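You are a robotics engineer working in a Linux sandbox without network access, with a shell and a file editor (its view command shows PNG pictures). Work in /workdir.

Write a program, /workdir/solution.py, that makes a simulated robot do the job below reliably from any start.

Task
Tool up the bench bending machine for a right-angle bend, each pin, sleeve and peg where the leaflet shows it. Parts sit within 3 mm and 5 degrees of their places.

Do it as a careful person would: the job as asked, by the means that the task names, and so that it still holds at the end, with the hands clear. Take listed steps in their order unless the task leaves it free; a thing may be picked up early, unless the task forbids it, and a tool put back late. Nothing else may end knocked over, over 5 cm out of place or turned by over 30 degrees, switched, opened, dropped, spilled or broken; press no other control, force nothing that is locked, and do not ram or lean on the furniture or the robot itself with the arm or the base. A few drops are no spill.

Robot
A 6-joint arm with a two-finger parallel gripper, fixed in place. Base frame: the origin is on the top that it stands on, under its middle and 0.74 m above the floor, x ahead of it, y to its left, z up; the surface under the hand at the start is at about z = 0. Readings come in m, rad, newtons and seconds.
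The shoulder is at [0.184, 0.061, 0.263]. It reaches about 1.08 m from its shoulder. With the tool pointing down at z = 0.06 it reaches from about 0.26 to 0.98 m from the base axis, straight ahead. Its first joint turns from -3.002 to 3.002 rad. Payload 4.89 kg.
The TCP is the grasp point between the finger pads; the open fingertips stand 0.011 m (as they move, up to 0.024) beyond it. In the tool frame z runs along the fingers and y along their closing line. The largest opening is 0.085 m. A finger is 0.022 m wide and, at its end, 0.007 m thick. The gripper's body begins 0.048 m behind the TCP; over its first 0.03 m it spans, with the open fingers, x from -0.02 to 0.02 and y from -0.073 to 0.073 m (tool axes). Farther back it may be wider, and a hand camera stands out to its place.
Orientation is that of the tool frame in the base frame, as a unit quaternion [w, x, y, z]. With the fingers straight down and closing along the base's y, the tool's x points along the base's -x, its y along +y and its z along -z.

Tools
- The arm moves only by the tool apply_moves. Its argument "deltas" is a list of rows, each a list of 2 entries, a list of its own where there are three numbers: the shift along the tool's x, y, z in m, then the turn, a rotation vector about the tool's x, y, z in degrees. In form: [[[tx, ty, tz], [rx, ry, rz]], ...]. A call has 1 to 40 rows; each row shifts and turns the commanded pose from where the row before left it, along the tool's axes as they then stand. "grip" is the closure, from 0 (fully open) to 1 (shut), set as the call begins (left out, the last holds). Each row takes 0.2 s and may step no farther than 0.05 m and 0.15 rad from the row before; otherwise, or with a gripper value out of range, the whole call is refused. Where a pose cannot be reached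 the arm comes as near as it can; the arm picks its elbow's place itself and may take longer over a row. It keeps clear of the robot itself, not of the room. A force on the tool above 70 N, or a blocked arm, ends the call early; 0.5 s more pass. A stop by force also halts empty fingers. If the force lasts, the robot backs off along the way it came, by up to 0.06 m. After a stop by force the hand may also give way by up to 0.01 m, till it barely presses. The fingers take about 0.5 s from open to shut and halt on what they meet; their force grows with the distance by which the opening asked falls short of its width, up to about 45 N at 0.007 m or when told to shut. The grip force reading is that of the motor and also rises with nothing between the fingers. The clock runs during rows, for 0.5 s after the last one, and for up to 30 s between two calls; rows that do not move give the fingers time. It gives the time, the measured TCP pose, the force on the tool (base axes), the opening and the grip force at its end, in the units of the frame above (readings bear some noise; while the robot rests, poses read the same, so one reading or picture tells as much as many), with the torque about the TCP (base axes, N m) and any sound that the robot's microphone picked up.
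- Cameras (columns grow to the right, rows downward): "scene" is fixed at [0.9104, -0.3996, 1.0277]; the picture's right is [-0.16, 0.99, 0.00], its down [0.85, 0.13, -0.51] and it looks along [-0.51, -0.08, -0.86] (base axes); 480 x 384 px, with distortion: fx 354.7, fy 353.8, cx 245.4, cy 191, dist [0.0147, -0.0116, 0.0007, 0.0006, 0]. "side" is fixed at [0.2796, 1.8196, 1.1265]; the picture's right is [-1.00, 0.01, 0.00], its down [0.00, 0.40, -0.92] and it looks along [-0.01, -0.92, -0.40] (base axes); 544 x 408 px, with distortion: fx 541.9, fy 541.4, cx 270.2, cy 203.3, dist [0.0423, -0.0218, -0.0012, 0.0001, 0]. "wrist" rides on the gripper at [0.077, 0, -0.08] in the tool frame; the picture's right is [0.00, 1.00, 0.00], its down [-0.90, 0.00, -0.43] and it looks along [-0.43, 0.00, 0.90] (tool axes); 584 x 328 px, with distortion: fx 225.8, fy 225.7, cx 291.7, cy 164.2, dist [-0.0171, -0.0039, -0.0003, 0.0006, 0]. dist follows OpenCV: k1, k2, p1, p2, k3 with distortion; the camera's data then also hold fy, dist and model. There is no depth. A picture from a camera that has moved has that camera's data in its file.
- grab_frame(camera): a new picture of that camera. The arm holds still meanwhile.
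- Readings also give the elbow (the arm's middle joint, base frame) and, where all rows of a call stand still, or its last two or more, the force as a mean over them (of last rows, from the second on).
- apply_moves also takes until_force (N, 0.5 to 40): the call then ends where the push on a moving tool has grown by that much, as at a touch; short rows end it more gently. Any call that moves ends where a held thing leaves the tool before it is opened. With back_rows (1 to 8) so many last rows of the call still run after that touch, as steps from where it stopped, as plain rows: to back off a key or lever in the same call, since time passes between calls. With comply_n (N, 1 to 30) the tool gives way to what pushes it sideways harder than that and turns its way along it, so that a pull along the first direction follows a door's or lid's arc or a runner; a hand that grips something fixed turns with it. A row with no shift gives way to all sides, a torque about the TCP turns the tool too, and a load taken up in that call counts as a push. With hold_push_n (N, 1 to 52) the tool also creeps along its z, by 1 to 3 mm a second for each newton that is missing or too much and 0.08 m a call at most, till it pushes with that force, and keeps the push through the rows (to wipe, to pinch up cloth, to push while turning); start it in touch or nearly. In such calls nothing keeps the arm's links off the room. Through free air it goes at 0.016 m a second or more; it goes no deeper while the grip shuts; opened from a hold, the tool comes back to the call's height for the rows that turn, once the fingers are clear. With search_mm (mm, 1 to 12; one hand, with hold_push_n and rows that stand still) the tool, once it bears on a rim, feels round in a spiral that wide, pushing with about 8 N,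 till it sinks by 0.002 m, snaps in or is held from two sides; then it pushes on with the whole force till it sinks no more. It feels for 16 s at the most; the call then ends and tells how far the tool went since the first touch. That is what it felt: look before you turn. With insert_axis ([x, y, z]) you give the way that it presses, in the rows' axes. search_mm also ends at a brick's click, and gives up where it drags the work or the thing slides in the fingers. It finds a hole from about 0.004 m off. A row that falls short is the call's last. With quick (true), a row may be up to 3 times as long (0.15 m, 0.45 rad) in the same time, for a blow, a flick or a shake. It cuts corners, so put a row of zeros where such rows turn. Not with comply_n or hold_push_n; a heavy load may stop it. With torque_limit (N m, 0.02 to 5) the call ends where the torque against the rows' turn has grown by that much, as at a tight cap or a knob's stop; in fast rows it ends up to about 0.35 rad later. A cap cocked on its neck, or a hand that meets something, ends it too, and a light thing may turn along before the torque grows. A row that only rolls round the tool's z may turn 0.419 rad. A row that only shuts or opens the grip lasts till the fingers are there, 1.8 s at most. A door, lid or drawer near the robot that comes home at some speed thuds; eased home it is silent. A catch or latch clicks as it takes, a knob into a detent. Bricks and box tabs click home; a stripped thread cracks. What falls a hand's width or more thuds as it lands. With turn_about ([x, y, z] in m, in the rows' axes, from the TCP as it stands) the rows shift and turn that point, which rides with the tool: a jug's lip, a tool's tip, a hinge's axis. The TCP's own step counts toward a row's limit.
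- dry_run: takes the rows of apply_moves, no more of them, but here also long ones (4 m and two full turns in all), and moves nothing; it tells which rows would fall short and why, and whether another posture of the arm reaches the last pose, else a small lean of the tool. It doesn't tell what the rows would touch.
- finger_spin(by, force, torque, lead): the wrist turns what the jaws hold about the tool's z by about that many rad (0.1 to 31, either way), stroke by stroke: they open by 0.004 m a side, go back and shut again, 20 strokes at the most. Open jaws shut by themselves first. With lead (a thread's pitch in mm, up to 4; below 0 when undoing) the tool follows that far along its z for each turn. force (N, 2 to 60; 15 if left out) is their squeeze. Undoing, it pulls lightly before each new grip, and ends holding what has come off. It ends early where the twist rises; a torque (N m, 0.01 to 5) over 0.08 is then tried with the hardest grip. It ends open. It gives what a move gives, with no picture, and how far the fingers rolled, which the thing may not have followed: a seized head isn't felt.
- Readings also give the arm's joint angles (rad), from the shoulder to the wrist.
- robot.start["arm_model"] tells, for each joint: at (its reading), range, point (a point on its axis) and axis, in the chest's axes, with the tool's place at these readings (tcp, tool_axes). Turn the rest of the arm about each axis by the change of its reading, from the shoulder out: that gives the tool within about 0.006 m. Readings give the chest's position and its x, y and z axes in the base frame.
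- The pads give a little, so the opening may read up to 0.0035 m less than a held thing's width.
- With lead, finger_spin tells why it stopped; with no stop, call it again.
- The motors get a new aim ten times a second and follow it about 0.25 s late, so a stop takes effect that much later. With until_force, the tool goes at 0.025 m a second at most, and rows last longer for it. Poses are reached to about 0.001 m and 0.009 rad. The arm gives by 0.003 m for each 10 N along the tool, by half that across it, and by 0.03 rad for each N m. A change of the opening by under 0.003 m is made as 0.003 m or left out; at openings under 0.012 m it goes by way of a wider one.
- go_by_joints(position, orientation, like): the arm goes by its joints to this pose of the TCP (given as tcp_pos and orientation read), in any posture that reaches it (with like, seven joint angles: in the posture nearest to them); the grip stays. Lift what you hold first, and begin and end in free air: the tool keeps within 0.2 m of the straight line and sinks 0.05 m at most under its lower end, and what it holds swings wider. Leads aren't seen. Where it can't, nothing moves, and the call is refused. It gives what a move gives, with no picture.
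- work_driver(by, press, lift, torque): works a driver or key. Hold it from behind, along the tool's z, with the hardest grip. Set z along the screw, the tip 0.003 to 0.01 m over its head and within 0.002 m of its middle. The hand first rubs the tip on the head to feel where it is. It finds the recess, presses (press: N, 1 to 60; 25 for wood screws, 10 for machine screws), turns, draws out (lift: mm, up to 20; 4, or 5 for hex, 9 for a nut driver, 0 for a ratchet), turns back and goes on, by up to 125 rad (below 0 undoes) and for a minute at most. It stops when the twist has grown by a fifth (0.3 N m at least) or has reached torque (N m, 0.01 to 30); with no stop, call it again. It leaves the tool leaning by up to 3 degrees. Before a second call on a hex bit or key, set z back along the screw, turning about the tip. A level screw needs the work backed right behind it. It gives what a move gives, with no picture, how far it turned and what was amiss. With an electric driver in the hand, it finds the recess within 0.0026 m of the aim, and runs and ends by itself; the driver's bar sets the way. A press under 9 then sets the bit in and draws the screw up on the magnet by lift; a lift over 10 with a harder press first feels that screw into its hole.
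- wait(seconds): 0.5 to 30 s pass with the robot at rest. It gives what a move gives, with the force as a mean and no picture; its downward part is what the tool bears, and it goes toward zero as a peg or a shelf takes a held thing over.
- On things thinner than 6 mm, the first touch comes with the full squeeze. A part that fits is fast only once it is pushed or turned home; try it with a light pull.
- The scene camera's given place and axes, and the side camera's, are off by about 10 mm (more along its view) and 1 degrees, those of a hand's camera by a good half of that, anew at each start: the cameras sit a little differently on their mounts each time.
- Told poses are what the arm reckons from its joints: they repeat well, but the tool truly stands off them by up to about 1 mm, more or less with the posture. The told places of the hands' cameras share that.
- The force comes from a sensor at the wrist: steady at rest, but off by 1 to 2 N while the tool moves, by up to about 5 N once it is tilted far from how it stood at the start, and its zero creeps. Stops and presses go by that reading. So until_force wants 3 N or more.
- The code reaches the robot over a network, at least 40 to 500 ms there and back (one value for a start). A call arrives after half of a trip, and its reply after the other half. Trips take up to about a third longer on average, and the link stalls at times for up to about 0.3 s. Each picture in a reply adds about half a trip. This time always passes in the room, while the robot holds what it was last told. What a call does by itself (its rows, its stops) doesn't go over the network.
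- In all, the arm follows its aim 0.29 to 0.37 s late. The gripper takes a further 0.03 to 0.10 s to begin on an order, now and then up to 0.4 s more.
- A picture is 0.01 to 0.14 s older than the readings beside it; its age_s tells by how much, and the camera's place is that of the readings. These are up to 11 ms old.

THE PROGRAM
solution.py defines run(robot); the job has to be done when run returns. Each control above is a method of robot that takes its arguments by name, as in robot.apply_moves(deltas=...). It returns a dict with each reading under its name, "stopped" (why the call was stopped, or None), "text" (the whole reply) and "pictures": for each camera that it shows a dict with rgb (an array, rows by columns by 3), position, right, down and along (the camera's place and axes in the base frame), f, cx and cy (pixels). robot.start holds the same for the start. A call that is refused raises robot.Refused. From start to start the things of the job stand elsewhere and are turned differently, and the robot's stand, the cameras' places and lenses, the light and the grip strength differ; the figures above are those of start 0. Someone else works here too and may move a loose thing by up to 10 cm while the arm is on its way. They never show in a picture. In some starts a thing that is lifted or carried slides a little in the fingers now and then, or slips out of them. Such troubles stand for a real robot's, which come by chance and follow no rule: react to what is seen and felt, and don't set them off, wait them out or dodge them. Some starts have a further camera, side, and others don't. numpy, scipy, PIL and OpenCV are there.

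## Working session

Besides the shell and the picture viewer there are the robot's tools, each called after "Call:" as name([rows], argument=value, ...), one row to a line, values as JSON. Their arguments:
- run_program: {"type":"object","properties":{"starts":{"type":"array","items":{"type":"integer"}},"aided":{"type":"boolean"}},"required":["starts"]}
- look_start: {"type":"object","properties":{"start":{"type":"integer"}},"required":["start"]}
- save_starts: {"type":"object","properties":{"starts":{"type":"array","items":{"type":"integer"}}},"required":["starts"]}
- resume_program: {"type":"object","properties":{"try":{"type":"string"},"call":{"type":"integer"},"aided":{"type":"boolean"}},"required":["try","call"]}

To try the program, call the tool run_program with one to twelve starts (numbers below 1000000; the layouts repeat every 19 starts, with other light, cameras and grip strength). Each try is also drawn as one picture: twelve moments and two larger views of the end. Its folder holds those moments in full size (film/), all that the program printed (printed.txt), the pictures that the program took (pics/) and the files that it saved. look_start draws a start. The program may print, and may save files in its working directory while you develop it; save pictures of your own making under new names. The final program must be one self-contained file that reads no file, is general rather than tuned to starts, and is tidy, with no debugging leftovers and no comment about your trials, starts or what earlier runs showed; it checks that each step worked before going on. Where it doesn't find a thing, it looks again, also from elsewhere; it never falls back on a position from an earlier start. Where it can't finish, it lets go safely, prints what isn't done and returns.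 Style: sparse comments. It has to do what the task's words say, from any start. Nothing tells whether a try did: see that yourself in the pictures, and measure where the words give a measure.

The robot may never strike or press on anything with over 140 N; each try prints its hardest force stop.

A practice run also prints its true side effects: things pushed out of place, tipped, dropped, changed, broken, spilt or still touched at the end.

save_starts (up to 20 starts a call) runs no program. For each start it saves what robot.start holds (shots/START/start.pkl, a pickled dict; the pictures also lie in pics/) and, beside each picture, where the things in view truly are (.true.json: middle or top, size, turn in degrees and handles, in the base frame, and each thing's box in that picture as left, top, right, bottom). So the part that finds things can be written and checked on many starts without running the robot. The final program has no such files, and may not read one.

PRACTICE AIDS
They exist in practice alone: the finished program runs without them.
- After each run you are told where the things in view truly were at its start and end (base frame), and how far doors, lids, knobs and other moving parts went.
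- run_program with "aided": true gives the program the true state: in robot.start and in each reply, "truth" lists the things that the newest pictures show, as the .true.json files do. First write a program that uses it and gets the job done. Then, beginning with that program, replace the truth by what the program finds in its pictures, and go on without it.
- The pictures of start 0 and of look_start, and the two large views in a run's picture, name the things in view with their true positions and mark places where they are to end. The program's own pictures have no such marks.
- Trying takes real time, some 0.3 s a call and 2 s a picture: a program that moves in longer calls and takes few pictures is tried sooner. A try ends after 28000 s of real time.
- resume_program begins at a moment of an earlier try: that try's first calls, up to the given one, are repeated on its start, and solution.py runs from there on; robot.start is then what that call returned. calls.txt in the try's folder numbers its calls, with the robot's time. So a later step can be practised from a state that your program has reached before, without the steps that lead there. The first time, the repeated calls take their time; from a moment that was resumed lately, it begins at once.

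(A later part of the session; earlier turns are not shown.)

Call:
run_program(starts=[11,4])

```text
start 11: the program ran to its end; ended at 4923 s after 1766 calls; force stops 0; side effects: none; picture: runs/016_start11/film.png
truly, at the start (base frame, m): hardened pin middle [0.506, -0.512, 0.039], turned -132.0 degrees; large former middle [0.067, -0.323, 0.015], turned -18.0 degrees; hardened pin middle [0.457, -0.629, 0.043], turned 154.0 degrees; bright roller middle [0.408, -0.307, 0.015], turned 158.0 degrees; hardened pin middle [0.574, -0.623, 0.039], turned -45.0 degrees; stop sleeve middle [-0.062, -0.344, 0.019], turned 139.0 degrees; angle peg middle [0.404, -0.7, 0.03], turned 49.0 degrees; pin holder middle [0.468, -0.665, 0.014], turned 154.0 degrees
truly, at the end (base frame, m): hardened pin middle [0.386, -0.549, 0.081], turned -144.0 degrees; large former middle [0.244, -0.506, 0.087], turned 11.0 degrees; hardened pin middle [0.236, -0.424, 0.081], turned 143.0 degrees; bright roller middle [0.236, -0.423, 0.087], turned 135.0 degrees; hardened pin middle [0.243, -0.506, 0.081], turned -72.0 degrees; stop sleeve middle [0.386, -0.549, 0.091], turned -148.0 degrees; angle peg middle [0.17, -0.594, 0.074], turned 22.0 degrees; pin holder middle [0.468, -0.665, 0.014], turned 154.0 degrees
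large former on the centre pin: lifting failed: stopped in row 4: the held thing left the tool; the commanded pose is now the measured one
large former on the centre pin: lifting failed: stopped in row 3: the held thing left the tool; the commanded pose is now the measured one
large former on the centre pin: lifting failed: stopped in row 4: the held thing left the tool; the commanded pose is now the measured one
pin in the centre of the turntable: it was not found
pin in the centre of the turntable: it was not found
pin in the centre of the turntable: it was not found
pin front right in the turntable: it was not found
pin front right in the turntable: it was not found
pin front right in the turntable: it was not found
pin in the left rail: it cannot be taken
pin in the left rail: it was not found
pin in the left rail: it cannot be taken
pin in the centre of the turntable: it cannot be taken
pin in the centre of the turntable: it cannot be taken
pin in the centre of the turntable: it cannot be taken
pin front right in the turntable: it cannot be taken
pin front right in the turntable: it cannot be taken
pin front right in the turntable: it cannot be taken
pin in the left rail: it cannot be taken
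pin in the left rail: it cannot be taken
pin in the left rail: it cannot be taken
Not done: pin in the centre of the turntable
Not done: pin front right in the turntable
Not done: pin in the left rail
cpu 1391 views 806 machine F[ 243.1 -505.3] 140.3

start 4: the program ran to its end; ended at 1004 s after 381 calls; force stops 0; side effects: none; picture: runs/016_start4/film.png
truly, at the start (base frame, m): hardened pin middle [0.522, -0.615, 0.039], turned 104.0 degrees; large former middle [0.009, -0.285, 0.015], turned -67.0 degrees; hardened pin middle [0.406, -0.697, 0.043], turned 131.0 degrees; bright roller middle [0.197, -0.271, 0.015], turned -96.0 degrees; hardened pin middle [0.503, -0.682, 0.039], turned -118.0 degrees; stop sleeve middle [0.001, -0.394, 0.019], turned -143.0 degrees; angle peg middle [0.306, -0.685, 0.024], turned -180.0 degrees
truly, at the end (base frame, m): hardened pin middle [0.191, -0.428, 0.081], turned 75.0 degrees; large former middle [0.191, -0.51, 0.087], turned -20.0 degrees; hardened pin middle [0.33, -0.566, 0.081], turned 129.0 degrees; bright roller middle [0.192, -0.428, 0.087], turned -95.0 degrees; hardened pin middle [0.192, -0.51, 0.081], turned -143.0 degrees; stop sleeve middle [0.33, -0.567, 0.091], turned -38.0 degrees; angle peg middle [0.11, -0.59, 0.074], turned 136.0 degrees; pin holder middle [0.402, -0.735, 0.014], turned 131.0 degrees
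pin in the centre of the turntable: it cannot be taken
pin in the centre of the turntable: it cannot be taken
pin in the centre of the turntable: it cannot be taken
pin front right in the turntable: it cannot be taken
pin front right in the turntable: it cannot be taken
pin front right in the turntable: it cannot be taken
pin in the left rail: it cannot be taken
pin in the left rail: it cannot be taken
pin in the left rail: it cannot be taken
pin in the centre of the turntable: it cannot be taken
pin in the centre of the turntable: it cannot be taken
pin in the centre of the turntable: it cannot be taken
pin front right in the turntable: it cannot be taken
pin front right in the turntable: it cannot be taken
pin front right in the turntable: it cannot be taken
pin in the left rail: it cannot be taken
pin in the left rail: it cannot be taken
pin in the left rail: it cannot be taken
Not done: pin in the centre of the turntable
Not done: pin front right in the turntable
Not done: pin in the left rail
cpu 591 views 126 machine F[ 191.5 -509.7] 135.0
```

```bash
cd /workdir && wc -l runs/016_start4/log.txt && awk '/inspect\(\)/{n++} n<2' runs/016_start4/log.txt | cut -c1-190 | head -170
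```

```text
304 runs/016_start4/log.txt
  13 look_at(arr(4, 3), [0.36, 0.46], 1) -> [v0] p[ 304.9 -613.8  342.6] o0.0853
  18 look_at(arr(22, 3), [0.3, 0.4], 2) -> [v1, v2] p[ 175.3 -614.7  307.7] o0.0853
  39 look_at(arr(312, 3), [0.36, 0.5], 9, arr(312,)) -> [v3, v4, v5, v6, v7, v8, v9, v10, v11] p[227.2  62.5 324.1] o0.0853
  42 leaflet() -> [0.547, F[-154.1 -425.6] 134.6] 
  43 holder() -> [0.5924, F[ 403.3 -735.3] 131.3] 
  45 seek(large former, False, [ 0.192 -0.51   0.   ], 1) -> [0.4981, former@[   8.7 -286.2   15. ] ax[0. 0. 1.]] 
  49 seek(angle peg, False, [ 0.192 -0.51   0.   ], 1) -> [0.2411, le peg@[ 306.  -685.2   24. ] ax[-0.  0. -1.]] 
  49 examine(le peg@[ 306.  -685.2   24. ] ax[-0.  0. -1.])
  63  look_at(arr(4, 3), [0.17, 0.27], 3, le peg@[ 306.  -685.2   24. ] ax[-0.  0. -1.]) -> [v12, v13, v14] p[ 298.  -686.5  127.3] o0.0853
  64  seek(angle peg, True, [ 0.306 -0.685  0.024], 0.05) -> [0.2737, le peg@[ 306.6 -684.7   24. ] ax[-0.  0. -1.]] 
  64 examine -> le peg@[ 306.6 -684.7   24. ] ax[-0.  0. -1.] 
  67 seek(stop sleeve, False, [ 0.192 -0.51   0.   ], 1) -> [0.439, sleeve@[   1.9 -395.4   19. ] ax[0. 0. 1.]] 
  69 seek(bright roller, False, [ 0.192 -0.51   0.   ], 1) -> [0.4376, roller@[ 197.1 -271.    15. ] ax[0. 0. 1.]] 
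  75 seek(pin, False, [ 0.192 -0.51   0.   ], 1) -> [0.4107, pin@[ 407.3 -697.4   43. ] ax[0. 0. 1.]] 
  79 seek(pin, False, [ 0.192 -0.51   0.   ], 1) -> [0.3991, pin@[ 503.4 -681.7   39. ] ax[0. 0. 1.]] 
  82 seek(pin, False, [ 0.192 -0.51   0.   ], 1) -> [0.3832, pin@[ 522.2 -614.9   39. ] ax[0. 0. 1.]] 
  96 look_at(arr(22, 3), [0.17, 0.25], 3) -> [v15, v16, v17] p[ 233.2 -524.6  190.8] o0.0853
  96 advance(pin in the centre of the turntable, 0)
  97  approach(pin@[ 503.4 -681.7   39. ] ax[0. 0. 1.], cost 0.0 lean 0 )
 100   forget_moved([v18]) -> [] p[ 503.6 -682.   119. ] o0.0432
 100  approach -> pin@[ 502.6 -681.5   39. ] ax[0. 0. 1.] 
 107  pick(pin@[ 502.6 -681.5   39. ] ax[0. 0. 1.], cost 0.0 lean 0 ) -> None p[ 503.  -682.7  119. ] o0.0197
 107  put(pin@[ 191.5 -509.7   81. ] ax[0. 0. 1.], cost 0.1 lean 0 , 0.03)
 112    merit check_grip 0.18 pin@[ 191.  -510.1  140.4] ax[-0.    0.01  1.  ]
 112   check_grip() -> None pin@[-0.5  0.  34.3] ax[-0. -0. -1.]
 119   lower(pin@[ 191.5 -509.7   81. ] ax[0. 0. 1.], cost 0.0 lean 0 , 0.03) -> True off [-0.4 -0.2 -0.4] f[-2.  2.  2.]
 121  put -> pin@[ 191.5 -509.7   81. ] ax[-0. -0.  1.] 
 121  verify(pin@[ 191.5 -509.7   81. ] ax[-0. -0.  1.])
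 121   merit verify 0.31 pin@[ 192.5 -509.8   82.3] ax[ 0. -0.  1.]
 121 advance(pin front right in the turntable, 0)
 122  approach(pin@[ 522.2 -614.9   39. ] ax[0. 0. 1.], cost 0.0 lean 0 )
 125   forget_moved([v21]) -> [] p[ 522.5 -615.3  118.5] o0.0445
 125  approach -> pin@[ 521.8 -614.4   39. ] ax[0. 0. 1.] 
 133  pick(pin@[ 521.8 -614.4   39. ] ax[0. 0. 1.], cost 0.0 lean 0 ) -> None p[ 521.7 -615.   119.2] o0.0197
 133  put(pin@[ 191.5 -427.7   81. ] ax[0. 0. 1.], cost 0.1 lean 0 , 0.03)
 139    merit check_grip 0.23 pin@[ 192.  -428.   141.1] ax[ 0. -0.  1.]
 139   check_grip() -> None pin@[-0.  -0.  33.2] ax[-0.  0. -1.]
 146   lower(pin@[ 191.5 -427.7   81. ] ax[0. 0. 1.], cost 0.0 lean 0 , 0.03) -> True off [-0.2 -0.2  0.1] f[-0.  2.  4.]
 148  put -> pin@[ 191.5 -427.7   81. ] ax[-0.  0.  1.] 
 148  verify(pin@[ 191.5 -427.7   81. ] ax[-0.  0.  1.])
 149   merit verify 0.25 pin@[ 191.8 -427.3   81.6] ax[0. 0. 1.]
 149 advance(pin in the left rail, 0)
 149  approach(pin@[ 407.3 -697.4   43. ] ax[0. 0. 1.], cost 0.0 lean 0 )
 152   forget_moved([v24]) -> [] p[ 407.2 -697.9  146.6] o0.0439
 152  approach -> pin@[ 406.5 -696.9   43. ] ax[0. 0. 1.] 
 160  pick(pin@[ 406.5 -696.9   43. ] ax[0. 0. 1.], cost 0.0 lean 0 ) -> None p[ 406.7 -697.2  147. ] o0.0201
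 160  put(pin@[ 330.1 -566.3   81. ] ax[0. 0. 1.], cost 0.1 lean 0 , 0.03)
 164    merit check_grip 0.22 pin@[ 328.9 -567.2  140.6] ax[-0.  0.  1.]
 164   check_grip() -> None pin@[-0.7  0.  34.3] ax[-0.01  0.   -1.  ]
 171    follow stopped [ 331.  -565.9  115.3] stopped in row 2: the force on the tool changed by as much as was asked; the commanded pose now lies on the ro
 171   lower(pin@[ 330.1 -566.3   81. ] ax[0. 0. 1.], cost 0.0 lean 0 , 0.03) -> True off [ 0.2  0.1 -0. ] f[-0. -0. -1.]
 173  put -> pin@[ 330.1 -566.3   81. ] ax[0. 0. 1.] 
 173  verify(pin@[ 330.1 -566.3   81. ] ax[0. 0. 1.])
 174   merit verify 0.27 pin@[ 330.4 -566.    82.2] ax[0. 0. 1.]
 174 advance(stop sleeve on the pin in the left rail, 0)
 176  approach(sleeve@[   1.9 -395.4   19. ] ax[0. 0. 1.], cost 1.9 lean 14 F)
 181   flip_wrist([-1.917  0.606  1.759 -0.89  -1.807  2.024]) -> None p[ 415.6 -555.4  309.5] o0.0626
 186   forget_moved([v27]) -> [] p[   0.7 -393.5  111. ] o0.0626
 186  approach -> sleeve@[   1.1 -394.6   19. ] ax[0. 0. 1.] 
 195  pick(sleeve@[   1.1 -394.6   19. ] ax[0. 0. 1.], cost 1.9 lean 14 F) -> None p[  -0.3 -392.9  109.9] o0.0377
 195  put(sleeve@[ 330.1 -566.3   91. ] ax[0. 0. 1.], cost 0.7 lean 14 F, 0.048)
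 202    merit check_grip 0.24 sleeve@[ 330.9 -566.2  168.2] ax[-0.  0.  1.]
 202   check_grip() -> None sleeve@[-7.2 -0.  19.2] ax[ 0.26  0.   -0.97]
 210   lower(sleeve@[ 330.1 -566.3   91. ] ax[0. 0. 1.], cost 0.5 lean 14 F, 0.048) -> True off [-0.4  0.1 -0.5] f[ 2. -1.  2.]
 211  put -> sleeve@[ 330.1 -566.3   91. ] ax[-0. -0.  1.] 
 211  verify(sleeve@[ 330.1 -566.3   91. ] ax[-0. -0.  1.])
 212   merit verify 0.39 sleeve@[ 329.8 -567.1   90. ] ax[ 0. -0.  1.]
 212 advance(bright roller on the front right pin, 0)
 213  approach(roller@[ 197.1 -271.    15. ] ax[0. 0. 1.], cost 0.0 lean 0 )
 217   flip_wrist([-1.559 -0.066  2.67   2.604  1.571  0.404]) -> None p[ 505.1 -323.6  375.9] o0.0619
 221   forget_moved([v30]) -> [] p[ 196.7 -270.6  108.1] o0.0626
 221  approach -> roller@[ 196.6 -270.9   15. ] ax[0. 0. 1.] 
 231  pick(roller@[ 196.6 -270.9   15. ] ax[0. 0. 1.], cost 0.0 lean 0 ) -> None p[ 196.5 -270.6  107.9] o0.0367
 231  put(roller@[ 191.5 -427.7   87. ] ax[0. 0. 1.], cost 0.1 lean 0 , 0.048)
 234    merit check_grip 0.27 roller@[ 191.4 -427.6  165.3] ax[-0.  0.  1.]
 234   check_grip() -> None roller@[-0.  -0.   9.8] ax[ 0. -0. -1.]
 243    follow stopped [ 191.5 -427.8   96.6] stopped in row 3: the force on the tool changed by as much as was asked; the commanded pose now lies on the ro
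 243   lower(roller@[ 191.5 -427.7   87. ] ax[0. 0. 1.], cost 0.0 lean 0 , 0.048) -> True off [-0.  -0.1 -0.2] f[ 0.  0. -1.]
 244  put -> roller@[ 191.5 -427.7   87. ] ax[-0. -0.  1.] 
 244  verify(roller@[ 191.5 -427.7   87. ] ax[-0. -0.  1.])
 245   merit verify 0.28 roller@[ 191.1 -427.8   87.6] ax[ 0. -0.  1.]
 245 advance(large former on the centre pin, 0)
 247  approach(former@[   8.7 -286.2   15. ] ax[0. 0. 1.], cost 1.1 lean 22 F)
 253   flip_wrist([-1.812  0.523  2.    -0.784 -1.929  2.014]) -> None p[ 443.1 -465.5  344.5] o0.0823
 257   forget_moved([v33]) -> [] p[  35.1 -306.5  105.1] o0.0823
 257  approach -> former@[   8.5 -285.6   15. ] ax[0. 0. 1.] 
 266  pick(former@[   8.5 -285.6   15. ] ax[0. 0. 1.], cost 1.1 lean 22 F) -> None p[  34.7 -306.   105.6] o0.0581
 266  put(former@[ 191.5 -509.7   87. ] ax[0. 0. 1.], cost 0.6 lean 22 F, 0.048)
 271    merit check_grip 0.35 former@[ 191.  -510.1  165. ] ax[-0.  0.  1.]
 271   check_grip() -> None former@[-0.9  0.   9.9] ax[ 0.39  0.   -0.92]
 280    follow stopped [ 194.2 -509.1   96.8] stopped in row 3: the force on the tool changed by as much as was asked; the commanded pose now lies on the ro
 280   lower(former@[ 191.5 -509.7   87. ] ax[0. 0. 1.], cost 0.5 lean 22 F, 0.048) -> True off [-0.2  0.1  0.3] f[ 1. -0. -4.]
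 282  put -> former@[ 191.5 -509.7   87. ] ax[-0. -0.  1.] 
 282  verify(former@[ 191.5 -509.7   87. ] ax[-0. -0.  1.])
 283   merit verify 0.40 former@[ 191.3 -510.2   87.9] ax[ 0. -0.  1.]
 283 advance(angle peg in the 90 degree hole, 0)
 283  approach(le peg@[ 306.6 -684.7   24. ] ax[-0.  0. -1.], cost 2.9 lean 45 )
 289   flip_wrist([-1.263  1.342  0.359  1.014  1.987 -0.458]) -> None p[ 614.1 -451.6  387.7] o0.0456
 293   forget_moved([v36]) -> [] p[ 318.4 -693.9   73.2] o0.0456
 293  approach -> le peg@[ 306.1 -685.1   24. ] ax[-0.  0. -1.] 
 299  pick(le peg@[ 306.1 -685.1   24. ] ax[-0.  0. -1.], cost 2.9 lean 45 ) -> None p[ 317.7 -694.    73.6] o0.0218
 299  put(le peg@[ 502.6 -481.5   11. ] ax[ 0.34 -0.94  0.  ], cost 0.3 lean -45 , 0)
 307    merit check_grip 0.09 le peg@[ 501.3 -478.4   41. ] ax[ 0.34 -0.93 -0.12]
 307    merit check_grip 0.12 le peg@[ 501.7 -479.9   41. ] ax[ 0.34 -0.94  0.  ]
 307    merit check_grip 0.12 le peg@[ 501.7 -479.9   41. ] ax[ 0.34 -0.94  0.  ]
 307   check_grip() -> None le peg@[ 7.  0. 14.] ax[-0.71  0.    0.71]
 310   lower(le peg@[ 502.6 -481.5   11. ] ax[ 0.34 -0.94  0.  ], cost 0.0 lean -44 , 0) -> True off [-0.   0.4  0.9] f[5. 1. 4.]
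 311  put -> le peg@[ 502.6 -481.5   11. ] ax[ 0.34 -0.94  0.  ] 
 311  verify(le peg@[ 502.6 -481.5   11. ] ax[ 0.34 -0.94  0.  ])
 312   merit verify 0.21 le peg@[ 502.5 -482.1   11.2] ax[ 0.35 -0.94  0.  ]
 312 advance(angle peg in the 90 degree hole, 0)
 312  approach(le peg@[ 502.6 -481.5   11. ] ax[ 0.34 -0.94  0.  ], cost 1.4 lean 52 )
 320   forget_moved([v39]) -> [] p[ 512.  -508.9  111.9] o0.0462
 320  approach -> le peg@[ 503.  -483.2   11. ] ax[ 0.36 -0.93  0.  ] 
 329  pick(le peg@[ 503.  -483.2   11. ] ax[ 0.36 -0.93  0.  ], cost 1.4 lean 52 ) -> None p[ 513.1 -510.9  112. ] o0.0218
 329  put(le peg@[ 110.8 -590.3   74. ] ax[0. 0. 1.], cost 0.3 lean -37 , 0.022)
 338    merit check_grip 0.37 le peg@[ 108.7 -590.3  124. ] ax[ 0. -0.  1.]
 338   check_grip() -> None le peg@[ 6.7  0.  33.3] ax[-0.61 -0.   -0.79]
 344    follow stopped [ 125.5 -592.5  119.5] stopped in row 2: the force on the tool changed by as much as was asked; the commanded pose now lies on the ro
 361    press(10, 5) -> None p[ 124.9 -592.2  109.5] f[ 1. -0.  2.] stopped in row 8: it sank and bears again, or is held from two sides; the commanded pose i
 364    press(30) -> None p[ 125.8 -593.4  100.7] f[ 2.  6. 28.] 
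 364   lower(le peg@[ 110.8 -590.3   74. ] ax[0. 0. 1.], cost 0.0 lean -37 , 0.022) -> True off [ 0.2 -0.5 -3.8] f[ 2.  6. 28.]
 366  put -> le peg@[ 110.8 -590.3   74. ] ax[-0.  0.  1.] 
 371   follow stopped [ 110.6 -590.2  122.6] stopped in row 2: the force on the tool changed by as much as was asked; the commanded pose now lies on the ro
 374   press(48) -> None p[ 110.6 -590.2  122.3] f[ 2. 14. 46.] 
 375  press_home(le peg@[ 110.8 -590.3   74. ] ax[-0.  0.  1.]) -> -2.726e-05 p[ 110.4 -590.2  143.1] o0.0000
 375  verify(le peg@[ 110.8 -590.3   74. ] ax[-0.  0.  1.])
 376   merit verify 0.43 le peg@[ 110.2 -590.2   72.7] ax[0. 0. 1.]
 376 inspect()
 384  look_at(arr(7, 3), [0.2, 0.3], 3) -> [v42, v43, v44] p[ 116.4 -540.6  231.1] o0.0853
 385  merit inspect 0.00 pin@[ 191.9 -510.    80.5] ax[ 0. -0.  1.]
 385  examine(pin@[ 191.5 -509.7   81. ] ax[-0. -0.  1.])
 394   look_at([[ 0.191 -0.51   0.12 ]], [0.17, 0.27], 3, pin@[ 191.5 -509.7   81. ] ax[-0. -0.  1.]) -> [v45, v46, v47] p[ 191.1 -484.8  205.7] o0.0853
 395   seek(pin, True, [ 0.191 -0.51   0.081], 0.05) -> [0.07853, pin@[ 186.6 -520.4  136.7] ax[-0.02 -0.62  0.78]] 
 396  merit inspect 0.00 pin@[ 191.5 -428.1   80. ] ax[0. 0. 1.]
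 396  examine(pin@[ 191.5 -427.7   81. ] ax[-0.  0.  1.])
 405   look_at([[ 0.192 -0.428  0.12 ]], [0.17, 0.27], 3, pin@[ 191.5 -427.7   81. ] ax[-0.  0.  1.]) -> [v48, v49, v50] p[ 179.1 -442.3  213. ] o0.0853
 407   seek(pin, True, [ 0.192 -0.428  0.081], 0.05) -> [0.1281, pin@[ 180.5 -426.2  136.4] ax[-0.64  0.21  0.74]] 
 407  merit inspect 0.00 pin@[ 330.6 -566.5   81. ] ax[0. 0. 1.]
 407  examine(pin@[ 330.1 -566.3   81. ] ax[0. 0. 1.])
 415   look_at([[ 0.33  -0.566  0.12 ]], [0.17, 0.27], 3, pin@[ 330.1 -566.3   81. ] ax[0. 0. 1.]) -> [v51, v52, v53] p[ 320.  -608.4  196.3] o0.0853
 416   seek(pin, True, [ 0.33  -0.566  0.081], 0.05) -> [0.1439, pin@[ 354.1 -573.4   76.9] ax[0.85 0.52 0.09]] 
 417  merit inspect 0.28 sleeve@[ 330.5 -567.2   90.4] ax[ 0. -0.  1.]
 417  merit inspect 0.40 roller@[ 191.9 -427.8   86.4] ax[ 0. -0.  1.]
 418  merit inspect 0.41 former@[ 191.6 -510.    87.3] ax[ 0. -0.  1.]
 418  merit inspect 0.44 le peg@[ 110.3 -590.8   73.9] ax[0. 0. 1.]
 433 look_at(arr(107, 3), [0.25, 0.35], 4, arr(107,)) -> [v54, v55, v56, v57] p[ 325.9 -645.8  264.2] o0.0853
 434 holder() -> [0.643, F[ 402.8 -734.9] 131.3] 
 434 forget_moved([v54, v55, v56, v57]) -> [] p[ 325.9 -645.8  264.2] o0.0853
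 436 seek(pin, False, [ 0.32  -0.608  0.196], 0.32) -> [0.1326, pin@[ 415.3 -566.6   31. ] ax[-0.04 -0.02  1.  ]] 
 438 seek(pin, True, [ 0.32  -0.608  0.196], 0.32) -> [0.2695, pin@[ 191.4 -510.7  117.7] ax[ 0.39 -0.7   0.6 ]] 
 438 examine(pin@[ 191.4 -510.7  117.7] ax[ 0.39 -0.7   0.6 ])
 447  look_at(arr(4, 3), [0.17, 0.27], 3, pin@[ 191.4 -510.7  117.7] ax[ 0.39 -0.7   0.6 ]) -> [v58, v59, v60] p[ 207.2 -535.2  237.2] o0.0853
 447  seek(pin, True, [ 0.191 -0.511  0.118], 0.05) -> [0.1227, pin@[ 191.2 -510.   114.5] ax[-0.04 -0.03  1.  ]] 
 449 seek(pin, False, [ 0.32  -0.608  0.196], 0.32) -> [0.1326, pin@[ 415.3 -566.6   31. ] ax[-0.04 -0.02  1.  ]] 
 450 seek(pin, True, [ 0.32  -0.608  0.196], 0.32) -> [0.2695, pin@[ 191.4 -510.7  117.7] ax[ 0.39 -0.7   0.6 ]] 
 450 examine(pin@[ 191.4 -510.7  117.7] ax[ 0.39 -0.7   0.6 ])
 460  look_at(arr(4, 3), [0.17, 0.27], 3, pin@[ 191.4 -510.7  117.7] ax[ 0.39 -0.7   0.6 ]) -> [v61, v62, v63] p[ 211.1 -541.3  214.9] o0.0853
 461  seek(pin, True, [ 0.191 -0.511  0.118], 0.05) -> [0.06277, pin@[ 173.6 -518.2  140.5] ax[-0.55 -0.24  0.8 ]] 
 463 seek(pin, False, [ 0.32  -0.608  0.196], 0.32) -> [0.1326, pin@[ 415.3 -566.6   31. ] ax[-0.04 -0.02  1.  ]] 
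 464 seek(pin, True, [ 0.32  -0.608  0.196], 0.32) -> [0.2695, pin@[ 191.4 -510.7  117.7] ax[ 0.39 -0.7   0.6 ]] 
 464 examine(pin@[ 191.4 -510.7  117.7] ax[ 0.39 -0.7   0.6 ])
 473  look_at(arr(4, 3), [0.17, 0.27], 3, pin@[ 191.4 -510.7  117.7] ax[ 0.39 -0.7   0.6 ]) -> [v64, v65, v66] p[ 193.  -530.3  231. ] o0.0853
 474  seek(pin, True, [ 0.191 -0.511  0.118], 0.05) -> [0.1302, pin@[ 191.  -508.1  118.6] ax[-0.05 -0.01  1.  ]] 
 490 look_at(arr(149, 3), [0.36, 0.5], 5, arr(149,)) -> [v67, v68, v69, v70, v71] p[ 216.5 -731.1  344.1] o0.0853
 491 holder() -> [0.6394, F[ 402.4 -735.4] 131.0] 
 491 forget_moved([v67, v68, v69, v70, v71]) -> [] p[ 216.5 -731.1  344.1] o0.0853
 493 seek(pin, False, [ 0.32  -0.608  0.196], 0.5) -> [0.1766, pin@[ -98.1 -467.8   35.8] ax[-0.08  0.05  1.  ]] 
 498 seek(pin, True, [ 0.32  -0.608  0.196], 0.5) -> [0.2371, pin@[ 347.  -536.    73.5] ax[ 0.71  0.69 -0.14]] 
 498 examine(pin@[ 347.  -536.    73.5] ax[ 0.71  0.69 -0.14])
```

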